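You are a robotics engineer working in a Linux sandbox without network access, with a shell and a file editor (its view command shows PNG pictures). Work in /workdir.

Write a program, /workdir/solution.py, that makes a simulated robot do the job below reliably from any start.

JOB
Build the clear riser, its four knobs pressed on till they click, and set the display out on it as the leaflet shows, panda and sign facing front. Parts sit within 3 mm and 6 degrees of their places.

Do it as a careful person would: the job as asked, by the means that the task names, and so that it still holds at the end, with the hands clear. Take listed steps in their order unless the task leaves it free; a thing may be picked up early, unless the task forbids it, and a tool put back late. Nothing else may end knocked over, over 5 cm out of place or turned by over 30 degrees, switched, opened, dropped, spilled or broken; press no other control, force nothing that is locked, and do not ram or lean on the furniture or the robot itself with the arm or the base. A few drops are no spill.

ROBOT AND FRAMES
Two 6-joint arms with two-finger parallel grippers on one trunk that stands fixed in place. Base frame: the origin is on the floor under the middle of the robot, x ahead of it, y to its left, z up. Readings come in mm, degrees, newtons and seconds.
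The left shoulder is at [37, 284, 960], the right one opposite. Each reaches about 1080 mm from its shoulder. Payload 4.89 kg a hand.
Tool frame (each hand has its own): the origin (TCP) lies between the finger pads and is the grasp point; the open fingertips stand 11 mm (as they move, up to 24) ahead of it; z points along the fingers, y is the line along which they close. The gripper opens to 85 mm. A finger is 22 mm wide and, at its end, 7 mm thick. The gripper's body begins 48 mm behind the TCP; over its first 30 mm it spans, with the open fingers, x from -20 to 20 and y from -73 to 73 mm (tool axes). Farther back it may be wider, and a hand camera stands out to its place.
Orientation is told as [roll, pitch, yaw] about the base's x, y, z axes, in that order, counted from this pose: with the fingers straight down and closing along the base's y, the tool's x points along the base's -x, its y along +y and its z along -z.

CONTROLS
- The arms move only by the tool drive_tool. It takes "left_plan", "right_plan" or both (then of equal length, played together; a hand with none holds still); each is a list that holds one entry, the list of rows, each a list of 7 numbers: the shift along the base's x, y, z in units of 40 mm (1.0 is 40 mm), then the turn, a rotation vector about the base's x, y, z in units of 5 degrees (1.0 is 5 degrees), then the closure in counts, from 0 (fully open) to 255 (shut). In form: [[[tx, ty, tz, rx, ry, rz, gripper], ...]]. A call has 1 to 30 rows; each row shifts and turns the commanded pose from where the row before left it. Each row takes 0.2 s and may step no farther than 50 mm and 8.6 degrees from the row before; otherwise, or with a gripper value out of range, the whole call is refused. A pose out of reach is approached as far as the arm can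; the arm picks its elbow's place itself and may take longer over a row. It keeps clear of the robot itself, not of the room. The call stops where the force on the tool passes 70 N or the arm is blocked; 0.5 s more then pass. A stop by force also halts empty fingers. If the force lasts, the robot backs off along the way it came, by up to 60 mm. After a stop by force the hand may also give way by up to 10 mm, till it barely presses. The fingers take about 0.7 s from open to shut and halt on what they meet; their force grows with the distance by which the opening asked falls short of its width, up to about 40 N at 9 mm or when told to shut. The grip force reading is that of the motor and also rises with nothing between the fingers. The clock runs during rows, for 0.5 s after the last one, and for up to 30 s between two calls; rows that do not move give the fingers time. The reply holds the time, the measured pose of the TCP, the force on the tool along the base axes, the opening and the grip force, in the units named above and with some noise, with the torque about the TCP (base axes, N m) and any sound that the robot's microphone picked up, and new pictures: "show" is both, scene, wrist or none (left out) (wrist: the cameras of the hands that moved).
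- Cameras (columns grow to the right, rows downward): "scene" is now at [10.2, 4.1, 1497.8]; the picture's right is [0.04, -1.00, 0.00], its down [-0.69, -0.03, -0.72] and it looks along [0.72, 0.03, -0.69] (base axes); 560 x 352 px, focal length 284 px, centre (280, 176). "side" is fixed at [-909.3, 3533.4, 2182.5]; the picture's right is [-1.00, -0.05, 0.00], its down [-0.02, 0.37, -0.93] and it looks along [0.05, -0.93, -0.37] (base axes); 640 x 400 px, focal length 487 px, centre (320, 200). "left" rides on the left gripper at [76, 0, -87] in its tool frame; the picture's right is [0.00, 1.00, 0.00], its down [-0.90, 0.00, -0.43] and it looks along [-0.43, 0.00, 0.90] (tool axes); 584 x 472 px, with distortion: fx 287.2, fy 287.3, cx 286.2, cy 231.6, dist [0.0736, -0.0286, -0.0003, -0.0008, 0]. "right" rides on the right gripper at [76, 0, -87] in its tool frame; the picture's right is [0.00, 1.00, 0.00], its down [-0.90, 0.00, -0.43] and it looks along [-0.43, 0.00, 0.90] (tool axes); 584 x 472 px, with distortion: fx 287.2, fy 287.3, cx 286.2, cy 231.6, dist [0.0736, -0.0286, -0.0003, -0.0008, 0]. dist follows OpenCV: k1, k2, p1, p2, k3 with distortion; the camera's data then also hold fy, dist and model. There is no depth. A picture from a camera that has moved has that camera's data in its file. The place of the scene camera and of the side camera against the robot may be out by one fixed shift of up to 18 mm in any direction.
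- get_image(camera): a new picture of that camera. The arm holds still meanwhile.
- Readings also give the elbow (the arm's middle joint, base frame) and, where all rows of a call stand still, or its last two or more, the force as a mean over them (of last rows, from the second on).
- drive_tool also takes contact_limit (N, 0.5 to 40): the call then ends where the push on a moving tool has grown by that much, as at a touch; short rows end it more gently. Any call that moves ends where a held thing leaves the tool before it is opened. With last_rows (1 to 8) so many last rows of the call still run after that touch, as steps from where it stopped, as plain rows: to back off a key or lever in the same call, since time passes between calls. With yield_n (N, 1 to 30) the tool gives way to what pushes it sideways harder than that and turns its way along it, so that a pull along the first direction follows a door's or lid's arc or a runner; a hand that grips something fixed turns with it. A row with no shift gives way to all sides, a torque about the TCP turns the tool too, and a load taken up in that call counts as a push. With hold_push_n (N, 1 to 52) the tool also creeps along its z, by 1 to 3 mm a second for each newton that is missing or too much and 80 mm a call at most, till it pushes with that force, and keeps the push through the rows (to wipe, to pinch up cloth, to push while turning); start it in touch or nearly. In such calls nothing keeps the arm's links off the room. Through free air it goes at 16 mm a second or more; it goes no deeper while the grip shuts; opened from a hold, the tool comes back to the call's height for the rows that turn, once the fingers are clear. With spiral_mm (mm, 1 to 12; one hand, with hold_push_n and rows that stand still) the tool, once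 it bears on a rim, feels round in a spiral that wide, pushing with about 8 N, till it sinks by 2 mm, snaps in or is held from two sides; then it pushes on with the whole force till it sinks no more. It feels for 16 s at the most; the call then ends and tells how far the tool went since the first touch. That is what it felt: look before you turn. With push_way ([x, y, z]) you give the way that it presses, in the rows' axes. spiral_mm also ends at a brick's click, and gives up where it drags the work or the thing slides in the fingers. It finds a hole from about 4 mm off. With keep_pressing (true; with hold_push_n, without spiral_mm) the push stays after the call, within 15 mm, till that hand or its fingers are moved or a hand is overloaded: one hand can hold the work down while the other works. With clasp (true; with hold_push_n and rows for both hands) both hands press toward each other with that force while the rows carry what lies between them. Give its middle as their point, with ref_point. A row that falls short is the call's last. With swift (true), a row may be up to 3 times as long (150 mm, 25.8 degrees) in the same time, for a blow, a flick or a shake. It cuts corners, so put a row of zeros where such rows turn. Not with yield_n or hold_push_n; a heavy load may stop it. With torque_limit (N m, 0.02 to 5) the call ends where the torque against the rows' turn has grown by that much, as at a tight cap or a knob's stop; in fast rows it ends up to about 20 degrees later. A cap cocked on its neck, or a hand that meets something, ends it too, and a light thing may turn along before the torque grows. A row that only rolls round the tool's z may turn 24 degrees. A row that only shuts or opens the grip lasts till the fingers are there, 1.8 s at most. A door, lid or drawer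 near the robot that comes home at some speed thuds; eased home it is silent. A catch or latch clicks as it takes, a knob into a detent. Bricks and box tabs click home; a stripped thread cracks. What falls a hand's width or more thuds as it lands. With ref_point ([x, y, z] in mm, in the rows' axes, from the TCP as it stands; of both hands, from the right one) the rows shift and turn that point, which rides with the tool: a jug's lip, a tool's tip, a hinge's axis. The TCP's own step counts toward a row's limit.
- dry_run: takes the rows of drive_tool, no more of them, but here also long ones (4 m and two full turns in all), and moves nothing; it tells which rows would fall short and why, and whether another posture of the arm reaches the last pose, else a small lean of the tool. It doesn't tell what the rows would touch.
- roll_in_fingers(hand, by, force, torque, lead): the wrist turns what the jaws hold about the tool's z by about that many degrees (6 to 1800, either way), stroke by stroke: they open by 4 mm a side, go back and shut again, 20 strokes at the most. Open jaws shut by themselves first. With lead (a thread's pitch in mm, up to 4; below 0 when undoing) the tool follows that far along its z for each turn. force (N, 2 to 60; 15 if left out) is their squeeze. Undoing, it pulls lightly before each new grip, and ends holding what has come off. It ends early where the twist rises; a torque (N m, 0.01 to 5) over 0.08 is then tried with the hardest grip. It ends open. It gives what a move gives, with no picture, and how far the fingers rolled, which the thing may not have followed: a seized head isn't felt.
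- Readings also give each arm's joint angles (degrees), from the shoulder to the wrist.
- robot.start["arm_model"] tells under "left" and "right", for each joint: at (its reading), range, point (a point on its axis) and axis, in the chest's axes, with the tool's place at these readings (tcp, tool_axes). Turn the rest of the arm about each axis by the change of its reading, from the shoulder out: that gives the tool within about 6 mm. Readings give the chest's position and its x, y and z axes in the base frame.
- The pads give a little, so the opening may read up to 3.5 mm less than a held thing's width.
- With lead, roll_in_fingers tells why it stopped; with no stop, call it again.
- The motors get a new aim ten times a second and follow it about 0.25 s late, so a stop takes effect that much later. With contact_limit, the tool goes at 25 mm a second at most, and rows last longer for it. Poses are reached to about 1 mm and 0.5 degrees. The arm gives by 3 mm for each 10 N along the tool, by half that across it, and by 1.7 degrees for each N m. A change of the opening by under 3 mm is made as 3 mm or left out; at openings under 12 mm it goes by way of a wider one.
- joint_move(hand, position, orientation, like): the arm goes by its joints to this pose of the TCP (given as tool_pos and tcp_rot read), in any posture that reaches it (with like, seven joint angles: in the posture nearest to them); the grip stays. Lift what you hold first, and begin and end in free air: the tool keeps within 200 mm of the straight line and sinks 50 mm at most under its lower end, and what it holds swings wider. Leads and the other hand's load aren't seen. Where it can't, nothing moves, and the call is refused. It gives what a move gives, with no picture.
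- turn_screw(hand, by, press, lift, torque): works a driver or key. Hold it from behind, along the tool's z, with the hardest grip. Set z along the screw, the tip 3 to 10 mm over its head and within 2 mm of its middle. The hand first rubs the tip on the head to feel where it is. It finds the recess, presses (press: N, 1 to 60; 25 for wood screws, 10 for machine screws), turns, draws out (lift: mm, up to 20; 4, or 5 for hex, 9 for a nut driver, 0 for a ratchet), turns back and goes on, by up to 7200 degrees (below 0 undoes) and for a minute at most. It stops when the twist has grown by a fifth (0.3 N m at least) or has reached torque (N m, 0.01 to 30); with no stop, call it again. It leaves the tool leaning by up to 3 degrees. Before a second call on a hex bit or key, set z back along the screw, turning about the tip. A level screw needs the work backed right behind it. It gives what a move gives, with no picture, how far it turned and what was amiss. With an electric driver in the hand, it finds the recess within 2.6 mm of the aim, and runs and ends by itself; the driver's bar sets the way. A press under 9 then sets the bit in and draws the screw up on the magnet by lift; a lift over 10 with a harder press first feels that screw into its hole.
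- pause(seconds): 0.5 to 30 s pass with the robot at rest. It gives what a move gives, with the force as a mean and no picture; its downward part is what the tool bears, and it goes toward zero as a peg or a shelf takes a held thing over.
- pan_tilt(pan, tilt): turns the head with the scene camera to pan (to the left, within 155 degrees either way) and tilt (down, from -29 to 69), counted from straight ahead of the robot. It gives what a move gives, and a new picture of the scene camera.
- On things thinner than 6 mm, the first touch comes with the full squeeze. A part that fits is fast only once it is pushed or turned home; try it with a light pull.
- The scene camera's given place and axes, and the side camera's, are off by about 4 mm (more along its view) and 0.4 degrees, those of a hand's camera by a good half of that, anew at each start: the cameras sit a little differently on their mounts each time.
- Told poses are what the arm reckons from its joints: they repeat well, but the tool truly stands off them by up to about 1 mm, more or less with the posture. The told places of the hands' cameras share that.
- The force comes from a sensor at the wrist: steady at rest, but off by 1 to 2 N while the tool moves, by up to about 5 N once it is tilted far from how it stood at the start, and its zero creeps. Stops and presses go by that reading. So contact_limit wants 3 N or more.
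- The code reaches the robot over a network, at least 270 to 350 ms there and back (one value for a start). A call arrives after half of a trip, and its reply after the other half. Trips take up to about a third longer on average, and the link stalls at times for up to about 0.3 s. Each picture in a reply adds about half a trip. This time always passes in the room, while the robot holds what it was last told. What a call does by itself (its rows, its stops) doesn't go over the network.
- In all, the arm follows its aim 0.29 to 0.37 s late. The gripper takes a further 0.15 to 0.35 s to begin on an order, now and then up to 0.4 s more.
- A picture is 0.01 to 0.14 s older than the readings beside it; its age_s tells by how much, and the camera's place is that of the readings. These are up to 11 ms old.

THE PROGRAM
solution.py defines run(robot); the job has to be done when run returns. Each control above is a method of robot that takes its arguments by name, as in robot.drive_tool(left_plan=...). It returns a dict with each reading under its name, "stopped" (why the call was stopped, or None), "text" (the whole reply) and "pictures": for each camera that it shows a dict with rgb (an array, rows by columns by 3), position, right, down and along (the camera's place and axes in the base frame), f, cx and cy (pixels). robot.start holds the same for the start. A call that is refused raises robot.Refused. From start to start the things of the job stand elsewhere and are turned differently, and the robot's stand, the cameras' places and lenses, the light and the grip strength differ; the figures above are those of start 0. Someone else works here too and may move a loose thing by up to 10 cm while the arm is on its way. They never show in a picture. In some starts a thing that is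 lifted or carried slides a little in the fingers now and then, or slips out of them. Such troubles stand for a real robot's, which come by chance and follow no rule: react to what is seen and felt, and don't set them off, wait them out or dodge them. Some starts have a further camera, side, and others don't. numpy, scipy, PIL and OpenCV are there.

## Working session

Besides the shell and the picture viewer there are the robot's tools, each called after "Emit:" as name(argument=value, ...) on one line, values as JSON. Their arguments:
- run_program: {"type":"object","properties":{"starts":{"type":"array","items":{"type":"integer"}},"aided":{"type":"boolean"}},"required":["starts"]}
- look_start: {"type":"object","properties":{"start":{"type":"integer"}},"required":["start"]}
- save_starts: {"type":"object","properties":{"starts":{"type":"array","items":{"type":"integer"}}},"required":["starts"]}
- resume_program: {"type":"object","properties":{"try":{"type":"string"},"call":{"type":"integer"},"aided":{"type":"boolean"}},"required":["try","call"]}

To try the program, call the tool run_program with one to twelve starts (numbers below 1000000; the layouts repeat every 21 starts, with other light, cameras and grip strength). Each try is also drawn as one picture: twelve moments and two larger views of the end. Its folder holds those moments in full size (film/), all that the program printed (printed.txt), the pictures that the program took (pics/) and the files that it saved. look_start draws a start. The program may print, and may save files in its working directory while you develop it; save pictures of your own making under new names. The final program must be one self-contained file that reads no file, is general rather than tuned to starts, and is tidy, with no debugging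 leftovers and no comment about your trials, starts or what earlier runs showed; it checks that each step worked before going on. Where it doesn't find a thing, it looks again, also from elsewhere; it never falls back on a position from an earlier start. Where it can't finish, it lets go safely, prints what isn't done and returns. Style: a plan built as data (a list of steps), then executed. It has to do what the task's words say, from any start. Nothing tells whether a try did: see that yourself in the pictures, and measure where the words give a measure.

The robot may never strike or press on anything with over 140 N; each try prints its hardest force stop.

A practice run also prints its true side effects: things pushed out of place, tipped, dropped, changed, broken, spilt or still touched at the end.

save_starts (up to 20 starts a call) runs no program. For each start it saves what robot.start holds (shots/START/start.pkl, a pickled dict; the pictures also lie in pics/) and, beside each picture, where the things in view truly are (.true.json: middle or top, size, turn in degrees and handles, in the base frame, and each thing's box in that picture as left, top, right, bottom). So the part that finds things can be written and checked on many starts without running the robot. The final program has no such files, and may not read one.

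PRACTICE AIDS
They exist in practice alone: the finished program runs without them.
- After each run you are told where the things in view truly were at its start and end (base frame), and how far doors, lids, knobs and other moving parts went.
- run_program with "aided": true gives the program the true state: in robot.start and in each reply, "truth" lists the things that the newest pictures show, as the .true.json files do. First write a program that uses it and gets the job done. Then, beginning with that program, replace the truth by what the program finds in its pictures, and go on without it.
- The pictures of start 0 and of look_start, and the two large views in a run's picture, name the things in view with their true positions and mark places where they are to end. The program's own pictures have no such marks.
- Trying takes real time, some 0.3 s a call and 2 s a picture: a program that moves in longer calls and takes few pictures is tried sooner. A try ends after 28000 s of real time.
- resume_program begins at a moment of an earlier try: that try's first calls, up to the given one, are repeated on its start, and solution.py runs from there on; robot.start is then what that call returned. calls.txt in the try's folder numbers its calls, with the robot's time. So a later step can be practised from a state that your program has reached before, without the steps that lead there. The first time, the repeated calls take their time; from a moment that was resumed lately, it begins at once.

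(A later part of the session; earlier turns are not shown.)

```bash
cd /workdir && cat src/d_space.py src/e_hands.py
```

```text
# ------------------------------------------------------------------------ reach and free space

DOWN = frame(rotation=np.diag([-1.0, 1, -1]))


def tool_pose(position, angles):
    return frame(position, Rotation.from_euler("xyz", angles, degrees=True).as_matrix()) @ DOWN


def posture(side, tools):
    """For poses of the left (1) or right (-1) tool: the reach that the arm has to spare,
    the roll of its last joint, and the level direction in which it points."""
    mirror = np.array([1, side, 1])
    x, z = tools[..., :3, 0] * mirror, tools[..., :3, 2] * mirror
    wrist = place_of(tools) * mirror - 242 * z - (60, 420, 960)
    pan = np.arctan2(wrist[..., 1], wrist[..., 0]) + np.arcsin(134 / length(wrist[..., :2]))
    ahead = np.stack([np.cos(pan), np.sin(pan), 0 * pan], -1)
    link = np.cross(z, np.cross(Z, ahead))
    link /= length(link)[..., None]
    spare = 817 - np.sqrt(length(wrist - 100 * link) ** 2 - 134 ** 2)
    roll = np.degrees(np.arctan2(-(x * np.cross(link, z)).sum(-1), -(x * link).sum(-1)))
    return spare, roll, ahead * mirror


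def within_reach(side, tools):
    """The poses, drawn toward the shoulder where the arm would not get there."""
    for _ in range(2):
        spare, _, ahead = posture(side, tools)
        tools = frame(ahead * np.minimum(spare - 4, 0)[..., None]) @ tools
    return tools


def blend(side, start, goal):
    """Closely spaced tool poses from start to goal that turn the way the wrist can."""
    ends = []
    for pose in (start, goal):
        angles = Rotation.from_matrix((pose @ DOWN)[:3, :3]).as_euler("xyz", degrees=True)
        ahead = posture(side, pose)[2]
        pan = np.degrees(np.arctan2(ahead[1], ahead[0]))
        ends.append(np.r_[place_of(pose), angles[:2], pan + wrap(angles[2] - pan)])
    change = ends[1] - ends[0]
    rows = int(np.ceil(max(length(change[:3]) / 24, length(change[3:]) / 7, 1)))
    values = np.linspace(*ends, 4 * rows + 1)
    return tool_pose(values[:, :3], values[:, 3:])


def skin(parts, spacing, margin=0):
    """Points all over the parts; a fourth column holds the margin to be kept around each."""
    dense = np.vstack([part.points for part in parts] + [part.surface(3000)[0] for part in parts])
    points = dense[np.unique((dense / spacing).round(), axis=0, return_index=True)[1]]
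    return np.c_[points, np.full(len(points), margin)]


@cache
def gripper_skin(opening):
    fingers = finger_parts(opening)
    return np.vstack([skin(fingers[:4], 6), skin(fingers[4:] + [PALM], 13, 2),
                      skin(WRIST, 22, 6), skin([FOREARM], 45, 12)])


@cache
def thing_skin(shape):
    return skin(shape.parts, np.clip(shape.radius / 5, 6, 16))


class Relief:
    """The height of the things over each millimetre of the table, widened by even margins."""
    CORNER, SIZE = np.array([450, -800]), np.array([850, 1700])

    def __init__(self, things):
        heights = np.full(self.SIZE, TABLE, np.float32)
        for part in [part.moved(thing.pose) for thing in things for part in thing.shape.parts
                     if part.role not in ("print", "line")]:
            corners = self.cells(part.points)
            low, high = corners.min(0), corners.max(0) + 1
            inside = np.zeros(high - low, np.uint8)
            cv2.fillConvexPoly(inside, cv2.convexHull(corners - low)[..., ::-1].copy(), 1)
            cells = np.argwhere(inside) + low
            roofs = part.planes[part.planes[:, 2] > 0.1]
            top = (-((cells + self.CORNER) @ roofs[:, :2].T + roofs[:, 3]) / roofs[:, 2]).min(-1)
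            top = top.clip(max=part.points[:, 2].max())
            heights[tuple(cells.T)] = np.maximum(heights[tuple(cells.T)], top)
        widened = [heights]
        for _ in range(14):
            crossed = cv2.dilate(widened[-1], cv2.getStructuringElement(cv2.MORPH_CROSS, (3, 3)))
            widened.append(cv2.dilate(crossed, square(3)))
        self.heights = np.stack(widened)

    def cells(self, points):
        return np.clip(points[..., :2] - self.CORNER + 0.5, 0, self.SIZE - 1).astype(np.int32)

    def overlap(self, poses, body, margin):
        """How far a body in each of these poses would have to rise to clear everything."""
        world = apply(poses.astype(np.float32), body[:, :3].astype(np.float32))
        cells, widths = self.cells(world), (body[:, 3].astype(int) + margin) // 2
        return (self.heights[widths, cells[..., 0], cells[..., 1]] - world[..., 2]).max(-1)

    def crowding(self, poses, body):
        """A cost for the poses that grows as the room around the body shrinks."""
        cost, free = np.full(len(poses), np.inf), np.arange(len(poses))
        for margin, price in ((0, 9), (2, 2), (4, 0.7), (6, 0.25), (10, 0)):
            free = free[self.overlap(poses[free], body, margin) < -0.4]
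            cost[free] = price
        return cost

    def route(self, side, start, goal, body, gap):
        """Poses that lead straight up from start and then, `gap` above all things, over goal."""
        poses = blend(side, start, goal)
        poses[:, 2, 3] = min(start[2, 3], goal[2, 3])
        for _ in range(2):
            rise = self.overlap(poses, body, 14) + gap
            rise[-1] = max(rise[-1], goal[2, 3] - poses[-1, 2, 3])
            rise[0] = max(rise[0], start[2, 3] - poses[0, 2, 3])
            apart = abs(np.subtract.outer(*[np.arange(len(poses))] * 2))
            heights = (poses[:, 2, 3] + rise.clip(min=0) - 8 * (apart - 4).clip(min=0)).max(1)
            poses[:, 2, 3] = heights
            poses = within_reach(side, poses)
        return [poses[0], *poses[::4]]


# -------------------------------------------------------------------------------------- grasps

@dataclass(frozen=True)
class Handle:
    """Two opposite faces of a thing that the fingers can pinch."""
    width: float
    depths: tuple           # heights for the fingers' lowest corner, the best first
    azimuths: tuple = (0,)  # at 0 the fingers close along the thing's y
    at: tuple = (0, 0)
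    shifts: tuple = (0,)    # along the faces
    squeeze: float = 12     # by how much the opening asked falls short of the width
    gap: float = 7          # by how much the fingers open to let go
    lean: float = 55        # the most that the tool may lean along the faces
    turns: int = 15         # the thing is put down turned by a multiple of this
    hover: float = 0        # how far over its seat the thing is let go, where the fingers lack room
    cost: float = 0
    rest: str = "upright"   # how the thing rests in the frame that all this is given in


HANDLES = {
    "plinth": [Handle(36.5, (8.5,), (90, 270), (-20, -60), lean=15),
               Handle(36.5, (8.5,), (90, 270), (-90, -60), lean=15, cost=1),
               Handle(15, (21.5,), (0, 180), SLOT, (0, -25, 25), cost=8)],
    "deck": [Handle(4, (DECK_TOP + 1.2,), (0, 180), (0, 55.5), lean=25)],
    "post": [Handle(15, (50, 60, 70))],
    "sign": [Handle(4, (18, 30), (0, 180))],
    "knob": [Handle(19.8, (2, 4), squeeze=3)],
    "dish": [Handle(55.6, (1.5, 5), (90,), shifts=(0, -15, 15), squeeze=4),
             Handle(3, (DISH_FLOOR + 2,), (90, 270), (26, 0), (0, -15, 15), gap=5, cost=6),
             Handle(3, (DISH_FLOOR + 2,), (0, 180), (0, 49.3), gap=5, cost=9)],
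    "panda": [Handle(38, (24, 34), (0, 180), (0, 1.5)), Handle(41, (24, 34), (90, 270), cost=1)],
    "truffle": [Handle(21.4, (3,), (90,), squeeze=2.5, turns=180, hover=5),
                Handle(21.4, (7.5,), (90,), squeeze=2.5, turns=180, hover=0.5, cost=6),
                Handle(21.4, (3,), squeeze=2.5, hover=5, cost=8)],
    **{f"{colour} tin": [Handle(36.4, (17, 26, 36))] for colour in SOCKETS},
    **{f"{colour} tub": [Handle(46, (44, 48, 60), (0,), shifts=(0, -16, 16), squeeze=6),
                         Handle(57.6, (44, 48, 60), (90,), shifts=(0, -11, 11), squeeze=6)]
       for colour in ("green", "red")},
}
KNOB_TOP = Handle(0, (18,))


@cache
def handles(kind, rest):
    """The usual handles of an upright thing; else those across its middle, as it lies."""
    if rest == "upright":
        return HANDLES[kind]
    body = apply(SHAPES[kind].resting(rest), skin(SHAPES[kind].parts, 0.3)[:, :3])
    height = body[:, 2].max()
    depths = (0.5 if height < 10 else 1.2, *[depth for depth in (8, 20) if depth < height / 2 - 4])
    found = []
    for azimuths, (along, across) in {(0, 180): body.T[:2], (90, 270): body.T[1::-1]}.items():
        width, slack = np.ptp(across[abs(along) < 11]), max(np.ptp(along) / 2 - 40, 2)
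        if width < OPEN - 4:
            found.append(Handle(width, depths, azimuths, shifts=(0, -slack, slack), rest=rest,
                                squeeze=HANDLES[kind][0].squeeze + 1))
    return found


@cache
def grasps(shape, handle):
    """Tool poses in the thing's frame, one row for each turn after which the thing looks the
    same again, and a cost for each column."""
    leans = np.arange(-handle.lean, handle.lean + 1, 5)
    azimuth, depth, shift, lean, centred = grid(handle.azimuths, handle.depths, handle.shifts,
                                                leans, (0, 1))
    corner = -11 * np.clip(lean / 35, -1, 1) * (1 - centred)
    height = depth + (11 - abs(corner)) * abs(np.sin(np.radians(lean)))
    poses = (inverse(shape.resting(handle.rest)) @ level(*handle.at, height, azimuth)
             @ level(shift, 0, 0) @ about(Y, lean) @ DOWN
             @ level(-corner, 0, -fingertip(handle.width)))
    rank = (depth[:, None] == handle.depths).argmax(1)
    cost = handle.cost + 1.5 * rank + 2 * (shift != 0) + 3 * centred
    keep = (centred == 0) | (abs(lean) >= 35)
    knuckles = apply(poses, skin(finger_parts(handle.width - 3)[4:] + [PALM], 5)[:, :3])
    for solid in shape.solids:
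        keep[keep] = ~solid.contains(knuckles[keep]).any(-1)
    return about(Z, np.arange(0, 360, shape.repeat))[:, None] @ poses[keep], cost[keep]


def effort(side, tools, relief, opening):
    """A cost for working at each of the tool poses, infinite where the arm cannot."""
    spare, roll, _ = posture(side, raised(tools, 20))
    lean = tilt_of(tools @ DOWN)
    cost = (lean / 22) ** 2 + (roll / 125) ** 4 + ((25 - spare).clip(min=0) / 10) ** 2
    cost += 1.5 * (-tools[..., 2, 0]).clip(min=0) + 30 * tools[..., 2, 1] ** 2
    possible = (spare > 3) & (abs(roll) < 169) & (lean < 58) & (abs(tools[..., 2, 1]) < 0.3)
    cost[possible] += relief.crowding(tools[possible], gripper_skin(round(opening)))
    return np.where(possible, cost, np.inf), roll


@dataclass
class Move:
    """A way to take a thing and to bring it to a goal."""
    cost: float
    side: int
    handle: Handle
    opening: float
    grasp: np.ndarray       # the tool's pose in the thing's frame
    spin: np.ndarray        # which of the goal's equal turns the thing ends in


def choose_move(thing, goal, before, after, choices):
    """The cheapest move, given the relief when it is taken and when it is let go; or None.
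    For a thing that the fingers keep missing, the choice is varied."""
    moves = []
    for side, handle in product((1, -1), choices):
        poses, cost = grasps(thing.shape, handle)
        cost = cost + np.random.default_rng(thing.misses).random(len(cost)) * (thing.misses > 1) * 4
        leave, last_roll = effort(side, raised(goal, handle.hover) @ poses, after,
                                  min(handle.width + handle.gap, OPEN))
        leave[np.arange(0, 360, thing.shape.repeat) % handle.turns > 0] = np.inf
        if np.isinf(leave).all():
            continue
        useful = np.isfinite(leave).any(0)
        poses, cost, leave, last_roll = (a[..., useful, :, :] if a.ndim > 2 else a[..., useful]
                                         for a in (poses, cost, leave, last_roll))
        for gap, price in ((15, 0), (handle.gap, 3)):
            opening = min(handle.width + gap, OPEN)
            take, first_roll = effort(side, thing.pose @ poses, before, opening)
            total = take[:, None] + leave + abs(first_roll[:, None] - last_roll) / 150 + cost
            first, last, column = np.unravel_index(total.argmin(), total.shape)
            moves.append(Move(total.min() + price, side, handle, opening, poses[first, column],
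                              poses[last, column] @ inverse(poses[first, column])))
            if total.min() < 6:
                break
    return min((move for move in moves if np.isfinite(move.cost)), key=lambda move: move.cost,
               default=None)

# --------------------------------------------------------------------------------------- hands

class Hand:
    """One arm with its gripper and its camera."""

    def __init__(self, robot, name, side):
        self.robot, self.name, self.side = robot, name, side
        self.lens, self.asked, self.clicked = Lens(), OPEN, False
        self.held, self.grasp, self.handle, self.tries = None, None, None, 0
        self.note(robot.start)

    def note(self, reply):
        self.tool = tool_pose(reply[f"{self.name}_tool_pos"], reply[f"{self.name}_tcp_rot"])
        self.opening = reply[f"{self.name}_grip_width"]
        self.force = np.array(reply[f"{self.name}_contact_force"])
        self.clicked |= "snap" in reply["text"] or "click" in reply["text"]
        if self.held:
            self.held.pose = self.tool @ inverse(self.grasp)

    def play(self, rows, **options):
        """Play rows of six numbers; returns why the robot stopped short, or None."""
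        counts = int(np.clip(round((OPEN - self.asked) / 0.335), 0, 255))
        for first in range(0, len(rows), 30):
            plan = [[[*map(float, row), counts] for row in rows[first:first + 30]]]
            reply = self.robot.drive_tool(**{f"{self.name}_plan": plan}, **options)
            self.note(reply)
            empty = self.opening < self.asked + 1.3 or "left the tool" in (reply["stopped"] or "")
            if self.held and empty:
                thing, self.held = self.held, None
                thing.lost = True
                raise Setback(f"the {thing.kind} slipped out of the fingers")
            if reply["stopped"]:
                return reply["stopped"]
        return None

    def rows(self, poses, strides):
        """The rows that lead through the poses, each leg in strides of at most so many mm."""
        rows, last = [], self.tool
        for pose, stride in zip(poses, np.broadcast_to(strides, len(poses))):
            shift = place_of(pose) - place_of(last)
            turn = Rotation.from_matrix(pose[:3, :3] @ last[:3, :3].T).as_rotvec(degrees=True)
            count = int(np.ceil(max(length(shift) / stride, length(turn) / min(8, stride), 1)))
            rows += [np.r_[shift / 40, turn / 5] / count] * count
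            last = pose
        return rows

    def go(self, poses, stride=30):
        """Move through free air."""
        stopped = self.play(self.rows(poses, stride) + [np.zeros(6)])
        if stopped or length(place_of(self.tool) - place_of(poses[-1])) > 12:
            raise Setback(f"the {self.name} arm did not get through ({stopped or 'it fell short'})")

    def lower(self, goal, gently=0, limit=4):
        """Go down to the goal, the last `gently` mm slowly, or till the tool meets something.
        Returns how far above the goal it then stands."""
        height = self.tool[2, 3] - goal[2, 3]
        self.go([within_reach(self.side, raised(goal, height))])
        beyond = 2 if self.held and not self.handle.hover else 0
        legs = [raised(goal, min(height, gently)), raised(goal, -beyond)]
        self.play(self.rows(legs, (5, 1.5)), contact_limit=limit)
        return self.tool[2, 3] - goal[2, 3]

    def slack(self):
        """How far the held thing could slide down before it left the fingers."""
        tips = apply(self.tool, [fingertip(self.opening) * Z])
        return apply(self.held.pose, self.held.shape.points)[:, 2].max() - tips[0, 2]

    def rise(self, height):
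        self.go([raised(self.tool, height)])

    def press(self, force, seconds=1.0, **options):
        """Push straight down with this force, then ease off. Returns the force that was reached."""
        self.play([np.zeros(6)] * round(seconds / 0.2), hold_push_n=force, push_way=[0, 0, -1],
                  **options)
        reached = self.force[2]
        for _ in range(3):
            if self.force[2] > 5:
                self.rise(0.25 * (self.force[2] - 2))
        return reached

    def move_fingers(self, opening):
        self.asked = float(np.clip(opening, 0, OPEN))
        self.play([np.zeros(6)] * 4)

    def look(self):
        picture = self.robot.get_image(camera=self.name)["pictures"][self.name]
        return View(picture, self.lens, self.tool, self.opening)


def vantage(point, distance, angles):
    """The tool pose at these angles from which the hand's camera looks at the point."""
    return tool_pose(point, angles) @ frame(np.array([0.43, 0, -0.9]) * distance - (76, 0, -87))
```

```bash
cd /workdir && cat src/f_scene.py
```

```text
# ----------------------------------------------------------------------------- what stands where

INVENTORY = ["plinth", "rack", "leaflet", "deck", "red tub", "green tub", "yellow tin",
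             "orange tin", "blue tin", "sign in holder", "panda", "dish",
             *["truffle"] * 3, *["knob"] * 4]
FLOORS = {"plinth": PLINTH_TOP, "rack": RACK_TOP, "deck": DECK_TOP, "dish": DISH_FLOOR}


class Scene:
    """What is known of the table and the things on it."""

    def __init__(self):
        self.sides, self.things = None, []

    def all(self, kind):
        return [thing for thing in self.things if thing.kind == kind]

    def one(self, kind):
        return self.all(kind)[0]

    def riders(self, base):
        """The thing itself and, after it, everything that stands on it."""
        return [base] + [thing for thing in self.things
                         if thing is not base and thing.rides_on(base)]

    def without(self, *things):
        return [thing for thing in self.things if thing not in things and not thing.lost]

    def inland(self, points):
        """How far the points lie inside the table's edges."""
        return -(points[..., :2] @ self.sides[:, :2].T + self.sides[:, 2]).max(-1)

    def sharpen(self, thing, views, reaches=(5, 3, 2, 2)):
        """Refine the pose of a resting thing by its edges, and by those of the parts set in it."""
        group = [rider for rider in self.riders(thing) if rider is thing or rider.rim]
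        turn = 10 if thing.shows_yaw and not (thing.measured and len(views) == 1) else 0
        return refine(group, views, self.without(*group), [4, 4, 0, 0, 0, turn], reaches)

    def confirm(self, thing, views):
        """Whether the views show the thing about where it should be; if so, update its pose."""
        matcher = Matcher(thing, views, self.without(thing), thing.rest)
        expected, fits = thing.pose, []
        starts = [expected]
        if not thing.measured:
            spot = matcher.climb(expected @ inverse(matcher.rest), 3, 4 * thing.shows_yaw)
            starts.append(spot @ matcher.rest)
        for thing.pose in starts:
            fits.append((*self.sharpen(thing, views), thing.pose))
        count, share, pose = max(fits, key=lambda fit: fit[0])
        likeness = matcher.likeness(pose @ inverse(matcher.rest))
        there = count >= 10 and (share > 0.5 or share > 0.3 and (likeness > 0.55 or count > 100))
        if thing.measured and len(views) == 1:
            # One picture only touches up a measured pose: the more it shows, the more it counts.
            shift = place_of(pose) - place_of(expected)
            there = there and (length(shift) < 2.5 or count > 150)
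            pose = frame(shift * count / (count + 60)) @ expected
        thing.pose = pose if there else expected
        return there

    def ground(self, thing, step):
        """A grid of the spots on which the thing could lie, and what is under each."""
        spots = table_grid(step)
        under = np.full(spots.shape[:2], None)
        for base in self.without(*self.riders(thing)):
            if base.kind in FLOORS and base.shape.radius > thing.shape.radius:
                top = base.pose[2, 3] + FLOORS[base.kind]
                local = apply(inverse(base.pose), spots)
                over = (abs(local[..., :2]) < base.shape.points.max(0)[:2]).all(-1)
                over &= spots[..., 2] < top
                spots[over, 2], under[over] = top, base
        return spots, under

    def matches(self, thing, views, rests, near, within, skip=()):
        """For each way of resting, the seat that suits the thing's colours best: within a
        distance of a point, but not around the points to skip. The likeliest comes first."""
        step = 5 if thing.kind in ("deck", "post") else float(np.clip(thing.shape.radius / 5, 4, 16))
        spots, under = self.ground(thing, step)
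        allowed = (self.inland(spots) > 8) & (length(spots[..., :2] - near[:2]) < within)
        for point in skip:
            allowed &= length(spots[..., :2] - point[:2]) > (45 if thing.kind == "post" else 15)
        found = []
        for rest in rests:
            matcher = Matcher(thing, views, self.without(*self.riders(thing)), rest)
            spot = matcher.search(spots, allowed, step)
            if spot is None or self.inland(place_of(spot)) < 0 or matcher.likeness(spot, 0.1) < 0.42:
                continue
            base, pose = under.flat[length(spots - place_of(spot)).argmin()], spot @ matcher.rest
            found.append((matcher.score(spot), Seat(base, inverse(base.pose) @ pose if base else pose)))
        return [seat for _, seat in sorted(found, key=lambda entry: -entry[0])]

    def discover(self, thing, views, rests=("upright",), near=Z, within=np.inf, skip=()):
        """Search the views for the thing; tells whether it was found."""
        seats = self.matches(thing, views, rests, near, within, skip)
        if seats:
            seats[0].receive(thing)
            self.sharpen(thing, views)
        return bool(seats)

    def identify(self, thing, views):
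        """Settle how a thing rests: of all the ways that its colours allow, it is the one whose
        outlines meet the most edges in close views. Tells whether they meet enough."""
        def turns(vectors):
            return [nudged(frame(), [0, 0, 0, *turn], thing.centre) @ thing.pose for turn in vectors]

        def rate(weight):
            counts, shares = np.transpose([self.recount(thing, view) for view in views])
            fits.append((weight * counts @ shares, counts @ shares / max(counts.sum(), 1), thing.seat))

        if thing.kind == "post":
            return read_post(thing, views, [other for other in self.without(thing)
                                            if other.kind != "leaflet"])
        fits, radius = [], thing.shape.radius
        for seat in self.matches(thing, views, thing.shape.rests, thing.centre, radius + 10):
            seat.receive(thing)
            yaws = np.arange(0, 360, (30 if radius < 20 else 180) if thing.lies else 360)
            for thing.pose in turns(np.outer(yaws, Z)):
                self.sharpen(thing, views, (8, 5, 3))
                rate(1)
        if not fits:
            return False
        max(fits, key=lambda fit: fit[0])[2].receive(thing)
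        if thing.lies and radius > 30:
            # One side of it may be propped up on something.
            tilted = np.array(turns(12 * about(Z, np.arange(0, 360, 45))[:, :3, 0]))
            refine_freely(thing, raised(tilted, radius / 6), views, self.without(thing))
            rate(0.85)
        _, share, seat = max(fits, key=lambda fit: fit[0])
        seat.receive(thing)
        if thing.kind == "sign":
            read_sign(thing, views[0])
        return share > 0.45

    def stuck(self, thing, views):
        """Whether the views show the thing aslant in the mouth of its hole; if so, update its pose."""
        seat = thing.pose
        tilt, azimuth = grid((8, 16, 24), range(0, 360, 30))
        starts = raised(seat, thing.rim - 4) @ turned(tilt[:, None] * about(Z, azimuth)[:, :3, 0])
        fitted = refine_freely(thing, starts, views, self.without(thing), 0.6)
        return fitted and length(place_of(thing.pose) - place_of(seat)) < thing.rim + 5

    def recount(self, thing, view):
        """How many outline points of the thing meet edges, and what share, after a small shift."""
        pose, group = thing.pose, self.riders(thing)
        result = refine(group, [view], self.without(*group), [1.5, 1.5, 0, 0, 0, 0], (4, 2))
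        thing.pose = pose
        return result

    def free_spots(self, thing, near, reserved=()):
        """Well spread spots on the table with room for the thing, the nearest first."""
        relief = Relief(self.without(thing) + list(reserved))
        room = cv2.distanceTransform((relief.heights[0] <= TABLE).astype(np.uint8), cv2.DIST_L2, 3)
        spots = table_grid(10).reshape(-1, 3)
        room = room[tuple(relief.cells(spots).T)] - thing.shape.radius
        tools = frame(spots + 70 * Z) @ DOWN
        reached = np.maximum(posture(1, tools)[0], posture(-1, tools)[0]) > 15
        cost = length(spots[:, :2] - near[:2]) - 4 * room.clip(max=60)
        cost[(room < 16) | (self.inland(spots) < 55) | ~reached] = np.inf
        while np.isfinite(cost).any():
            spot = spots[cost.argmin()]
            yield spot
            cost[length(spots - spot) < 70] = np.inf

    def in_the_way(self, thing, paths, margin):
        """For each path of a sliding thing, which of the other things it comes too near."""
        others = self.without(*self.riders(thing))
        limit = thing.shape.points.max(0)[:2] + margin
        hits = []
        for other in others:
            points = apply(other.pose, thing_skin(other.shape)[:, :3])
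            points = points[points[:, 2] < TABLE + 70] * (1, 1, 0)
            edge = trace(points[ConvexHull(points[:, :2]).vertices], 12)
            hits.append((abs(apply(inverse(paths), edge)[..., :2]) < limit).all(-1).any((-1, -2)))
        return others, np.transpose(hits)
```

```bash
cd /workdir && sed -n 1,330p src/g_job.py
```

```text
# ------------------------------------------------------------------------------------- the job

OVERVIEW = {1: [(620, 480, 0), (830, 420, -8), (700, 150, -3)],
            -1: [(720, -450, -3), (830, -200, -8), (620, -80, 0)]}
# Where along the deck the camera looks, from how far, and the tool's yaw and pitch.
CALIBRATION = [(110, 260, -70, 0), (110, 185, -40, 8), (-80, 185, -40, -8), (-80, 260, 20, 0),
               (-80, 185, 70, 8), (110, 185, 70, -8), (110, 260, 130, 0), (20, 200, 140, -12)]
HIGH = TABLE + 170                              # the fingers pass over any loose thing from here
PEGS = ["post", *[f"{colour} tin" for colour in SOCKETS]]     # these can stick in their holes


class Failure(Exception):
    """The job cannot go on."""


class Job:
    """The robot's skills, and what it knows."""

    def __init__(self, robot):
        self.hands = {1: Hand(robot, "left", 1), -1: Hand(robot, "right", -1)}
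        self.scene, self.first_views = Scene(), []
        self.placed, self.clicked = {}, set()

    # ---- moving about

    def travel(self, hand, goal, gap=25):
        """Bring the hand, with what it holds, over the goal and clear of everything."""
        body = np.vstack([gripper_skin(round(opening)) for opening in (hand.opening, hand.asked)])
        if hand.held:
            load = thing_skin(hand.held.shape)
            body = np.vstack([body, np.c_[apply(inverse(hand.grasp), load[:, :3]), load[:, 3]]])
        carried = self.scene.riders(hand.held) if hand.held else []
        relief = Relief([thing for thing in self.scene.things if thing not in carried])
        path = relief.route(hand.side, hand.tool, goal, body, gap)
        hand.go(path[:2] + path[3::2] + path[-1:], 20 if hand.held else 49)

    def park(self, hand):
        rest = tool_pose((630, 520 * hand.side, 1060), (0, 0, 0))
        if length(place_of(hand.tool) - place_of(rest)) > 10:
            self.travel(hand, rest)

    def use(self, side):
        """The hand of this side, once the other one is out of its way."""
        self.park(self.hands[-side])
        return self.hands[side]

    def view_from(self, hand, pose):
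        self.travel(hand, pose)
        return hand.look()

    def overview(self, side):
        hand = self.use(side)
        return [self.view_from(hand, tool_pose((x, y, 1080), (0, pitch, 0)))
                for x, y, pitch in OVERVIEW[side]]

    def look_around(self, point, distance, pitch, yaws):
        """Views of a point from several sides."""
        busy = [side for side, hand in self.hands.items() if hand.held]
        hand = self.use(busy[0] if busy else 1 if point[1] > 0 else -1)
        if not busy:
            hand.asked = OPEN
        return [self.view_from(hand, vantage(point, distance, (0, pitch, yaw))) for yaw in yaws]

    # ---- finding things

    def survey(self):
        views = self.first_views = []
        for side, hand in self.hands.items():
            views += self.overview(side)
            hand.lens.grey = balance(views[-3:])
        self.scene.sides = ConvexHull(table_outline(views)).equations
        self.scene.things = [Thing(kind, frame(), lost=True) for kind in INVENTORY]
        for thing in self.scene.things:
            thing.lost = not self.scene.discover(thing, views)

    def list_parts(self):
        """Add the posts, which stand in their rack, and the sign, which stands in its holder."""
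        rack, holder = self.scene.one("rack"), self.scene.one("sign in holder")
        front = 0 if holder.pose[0, 1] > 0 else 180
        self.scene.things += [Thing("sign", holder.pose @ level(0, 0, 6, front), holder, 12)]
        self.scene.things += [Thing("post", rack.pose @ level(x, y, 5), rack, 13)
                              for x, y in RACK_HOLES]

    def lookouts(self, last):
        """Ever more views in which to search, each with how far from the last place to do so."""
        if self.scene.inland(last) > -50:
            yield self.look_around(last, 330, -5, (-60, 0, 60)), 220
        yield self.overview(1) + self.overview(-1), np.inf
        for y, x in product((-420, -140, 140, 420), (700, 950)):
            yield self.look_around(np.array([x, y, TABLE]), 330, -10, (-100, 100)), np.inf

    def search(self, thing):
        """Look for a lost thing: on the seats that it may still be on, around where it was,
        and then all over the table."""
        last, mistaken = thing.centre * (1, 1, 0) + TABLE * Z, []
        for hand in self.hands.values():
            if hand.tool[2, 3] < HIGH:
                self.travel(hand, raised(hand.tool, HIGH - hand.tool[2, 3]))
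        for seat in thing.seats:
            near = length(place_of(seat.pose)[:2] - last[:2]) < 100
            if near and (seat.rim or thing.kind not in PORTABLE):
                seat.receive(thing)
                views = self.look_around(thing.centre, 190 + thing.shape.radius / 2, -15, (-50, 50))
                if thing.on:
                    self.see(thing.on, *views)
                if self.sits(thing, views) or thing.kind in PEGS and self.scene.stuck(thing, views):
                    thing.lost = False
                    return
        for views, within in self.lookouts(last):
            for _ in range(3):
                if not self.scene.discover(thing, views, thing.shape.rests, last, within, mistaken):
                    break
                mistaken.append(thing.centre)
                if self.examine(thing):
                    return
        raise Failure(f"the {thing.kind} is nowhere to be seen")

    def examine(self, thing):
        """Whether close views from all round show the thing; they tell how it rests."""
        thing.lost = False
        stance = (170, 0) if thing.kind == "post" else (min(130 + 2 * thing.shape.radius, 330), -18)
        views = self.look_around(thing.centre, *stance, (-120, -40, 40, 120))
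        thing.lost = not self.scene.identify(thing, views)
        return not thing.lost

    def sits(self, thing, views):
        """Whether the views show the thing on the seat that it was given."""
        seat = thing.pose
        thing.lost = not self.scene.confirm(thing, views)
        if thing.rim and thing.kind != "deck":
            thing.pose = seat
        return not thing.lost

    def see(self, thing, *views):
        """Update the pose of a thing that should be in the views."""
        if not self.scene.confirm(thing, views):
            thing.lose()
            raise Setback(f"the {thing.kind} is not where it was")

    def glance(self, hand, base):
        """Update the pose of what is under the hand, from higher up if too little of it shows."""
        here, view = hand.tool, hand.look()
        if not self.scene.confirm(base, [view]):
            view = self.view_from(hand, raised(here, 110))
            self.see(base, view)
            self.travel(hand, here, 16)
        return view

    def look_about(self, point):
        """Check that the things on the table around a point still stand where they did."""
        views = self.look_around(point, 330, -5, (-60, 0, 60))
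        for thing in self.scene.without():
            near = thing.on is None and length(thing.centre - point) < 170
            if near and not self.scene.confirm(thing, views):
                thing.lose()

    def look_at_ends(self, thing, hand):
        ends = apply(thing.pose, [(-110, 20, 20), (110, 20, 20)])
        return [self.view_from(hand, vantage(end, 270, (0, -5, 0))) for end in ends]

    def measure(self, thing, hand):
        """Fix the pose of the plinth or of the deck."""
        views = self.look_at_ends(thing, hand)
        self.see(thing, *views)
        thing.measured = True
        return views

    def calibrate(self, side):
        deck, hand = self.scene.one("deck"), self.use(side)
        middle = deck.centre * (1, 1, 0) + TABLE * Z
        views = [self.view_from(hand, vantage(middle + side * along * Y, far, (0, pitch, -side * yaw)))
                 for along, far, yaw, pitch in CALIBRATION]
        self.scene.sharpen(deck, views, (12, 8, 5))
        if calibrate(deck, views, self.scene.without(deck)) > 0.5:
            hand.lens.error = np.zeros(7)
            deck.lose()
            raise Setback("the pictures of the deck disagree")

    def review(self):
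        """Go over the first pictures again, now that the cameras are known better."""
        for view in self.first_views:
            view.correct()
        for thing in self.scene.without(self.scene.one("deck")):
            if thing.on is None:
                self.scene.confirm(thing, self.first_views)

    # ---- taking, carrying and setting down

    def plan(self, thing, goal, start=None):
        """The best move of a thing to the goal, from where it is or from another pose."""
        others = self.scene.without(*self.scene.riders(thing))
        if start is not None:
            thing = Thing(thing.kind, start)
        before = Relief(others if thing.kind == "plinth" else others + self.scene.riders(thing))
        return choose_move(thing, goal, before, Relief(others), handles(thing.kind, thing.rest))

    def take(self, thing, move):
        hand = self.use(move.side)
        hand.asked, planned = move.opening, thing.pose
        self.travel(hand, planned @ move.grasp)
        seen = thing.on if thing.rim and thing.kind != "deck" else thing
        if seen.kind != "post":             # a lying post hardly shows from here
            self.glance(hand, seen)
        if length(place_of(thing.pose) - place_of(planned)) > 12 \
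                or angle_between(thing.pose, planned) > 12:
            raise Setback(f"the {thing.kind} has moved")
        grip = thing.pose @ move.grasp
        thing.misses += 1
        if hand.lower(grip, limit=6) > 2.5:
            self.look_about(thing.centre)
            thing.lose()
            raise Setback(f"the fingers met something above the {thing.kind}")
        hand.move_fingers(move.handle.width - move.handle.squeeze)
        if abs(hand.opening - move.handle.width) > min(move.handle.squeeze - 1.3, 3.5):
            hand.move_fingers(move.opening)
            self.travel(hand, hand.tool)
            thing.lose()
            raise Setback(f"the fingers did not close on the {thing.kind} as they should")
        miss = inverse(grip) @ hand.tool
        hand.grasp = move.grasp @ frame(place_of(miss) * (1, 0, 1))
        hand.held, hand.handle, hand.tries = thing, move.handle, 0
        if seen.kind == "sign in holder":
            seen.kind = "holder"
        thing.seats = [thing.seat]
        thing.attach(None)
        thing.rim, thing.measured, thing.misses = 0, False, 0
        return hand

    def release(self, hand):
        hand.held, width = None, hand.opening
        hand.move_fingers(width + hand.handle.gap)
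        if hand.opening < width + 2.5:
            hand.move_fingers(width + hand.handle.gap + 4)
        self.travel(hand, hand.tool)

    def insert(self, hand, goal, rim):
        """Lower the held thing into its hole or onto its peg."""
        def home():
            return hand.tool[2, 3] - (goal @ hand.grasp)[2, 3] < 3

        def sink():
            hand.lower(goal @ hand.grasp, rim + 8)
            if not home():
                hand.press(8)
            return home()

        if sink():
            return
        # It has missed, or it has slid down in the fingers: a touch beside the seat tells which.
        hand.rise(rim + 6)
        beside = frame(6 * hand.tool[:3, 1] + rim * Z) @ goal
        slid = max(hand.lower(beside @ hand.grasp, 45), 0)
        hand.grasp = raised(hand.grasp, slid)
        hand.rise(6)
        if not sink():
            hand.press(10, spiral_mm=5)
        if not home():
            raise Setback(f"the {hand.held.kind} does not go down into its place")

    def set_down(self, hand, seat):
        """Bring the held thing to the seat, let go of it there and look at it."""
        thing = self.use(hand.side).held
        self.travel(hand, seat.pose @ hand.grasp, np.clip(hand.slack() + 5, 18, 52))
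        if thing.kind == "deck":
            refine_freely(thing, raised(thing.pose, [0, -6, -12, -18]), [hand.look()], [])
            hand.grasp = inverse(thing.pose) @ hand.tool
        elif seat.base:
            self.glance(hand, seat.base)
        hand.clicked = False
        if seat.rim:
            self.insert(hand, seat.pose, seat.rim)
        else:
            hand.lower(raised(seat.pose @ hand.grasp, hand.handle.hover), 10)
        if hand.clicked:
            self.clicked.add(thing)
        seat.receive(thing)
        self.release(hand)
        if not self.check(hand, thing):
            raise Setback(f"the {thing.kind} is not where it was put")

    def check(self, hand, thing):
        """Whether a thing that the hand has just let go of is where it should be."""
        if thing.on is None:
            return self.examine(thing)
        if thing.kind == "deck":
            seat, views = thing.seat, self.look_at_ends(thing, hand)
            thing.lost = not refine_freely(thing, raised(thing.pose, [0, 6, 12]), views, [])
            if seat.holds(thing):
                seat.receive(thing)
        elif thing.kind == "sign":
            view = self.view_from(hand, vantage(thing.centre, 190, (0, -20, 0)))
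            if self.sits(thing, [view]):
                read_sign(thing, view)
        else:
            self.sits(thing, [self.glance(hand, thing.on)])
        return not thing.lost

    def deliver(self, hand):
        """Set the held thing down: on its goal or, after two tries, back where it came from;
        failing that too, on whatever is under it."""
        thing, choice = hand.held, hand.tries // 2
        hand.tries += 1
        if choice < len(thing.seats):
            self.set_down(hand, thing.seats[choice])
            return
        height = apply(thing.pose, thing.shape.points)[:, 2].min() - TABLE
        hand.lower(raised(hand.tool, -height))
        self.release(hand)
        thing.lost = True

    def carry(self, thing, move, seat):
        hand = self.take(thing, move)
        thing.seats.insert(0, Seat(seat.base, seat.place @ move.spin, seat.rim))
        self.deliver(hand)

    def transfer(self, thing, seat):
        """Move the thing to the seat if that can be done at once, else to a spot on the way.
        A thing that has fallen over is first stood up, if it can stand."""
        fallen = thing.rest != "upright" and thing.shape.rests[0] == "upright"
        if thing.kind == "sign" and thing.pose[2, 1] > 0.5:     # face down, it goes in backwards
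            seat = Seat(seat.base, seat.place @ about(Z, 180), seat.rim)
        move = None if fallen else self.plan(thing, seat.pose)
        if move and thing.kind == "deck":
            self.measure(seat.base, self.use(move.side))
        if move:
            self.carry(thing, move, seat)
        elif not self.relay(thing, None if fallen else seat.pose):
            self.clear_around(thing)
```

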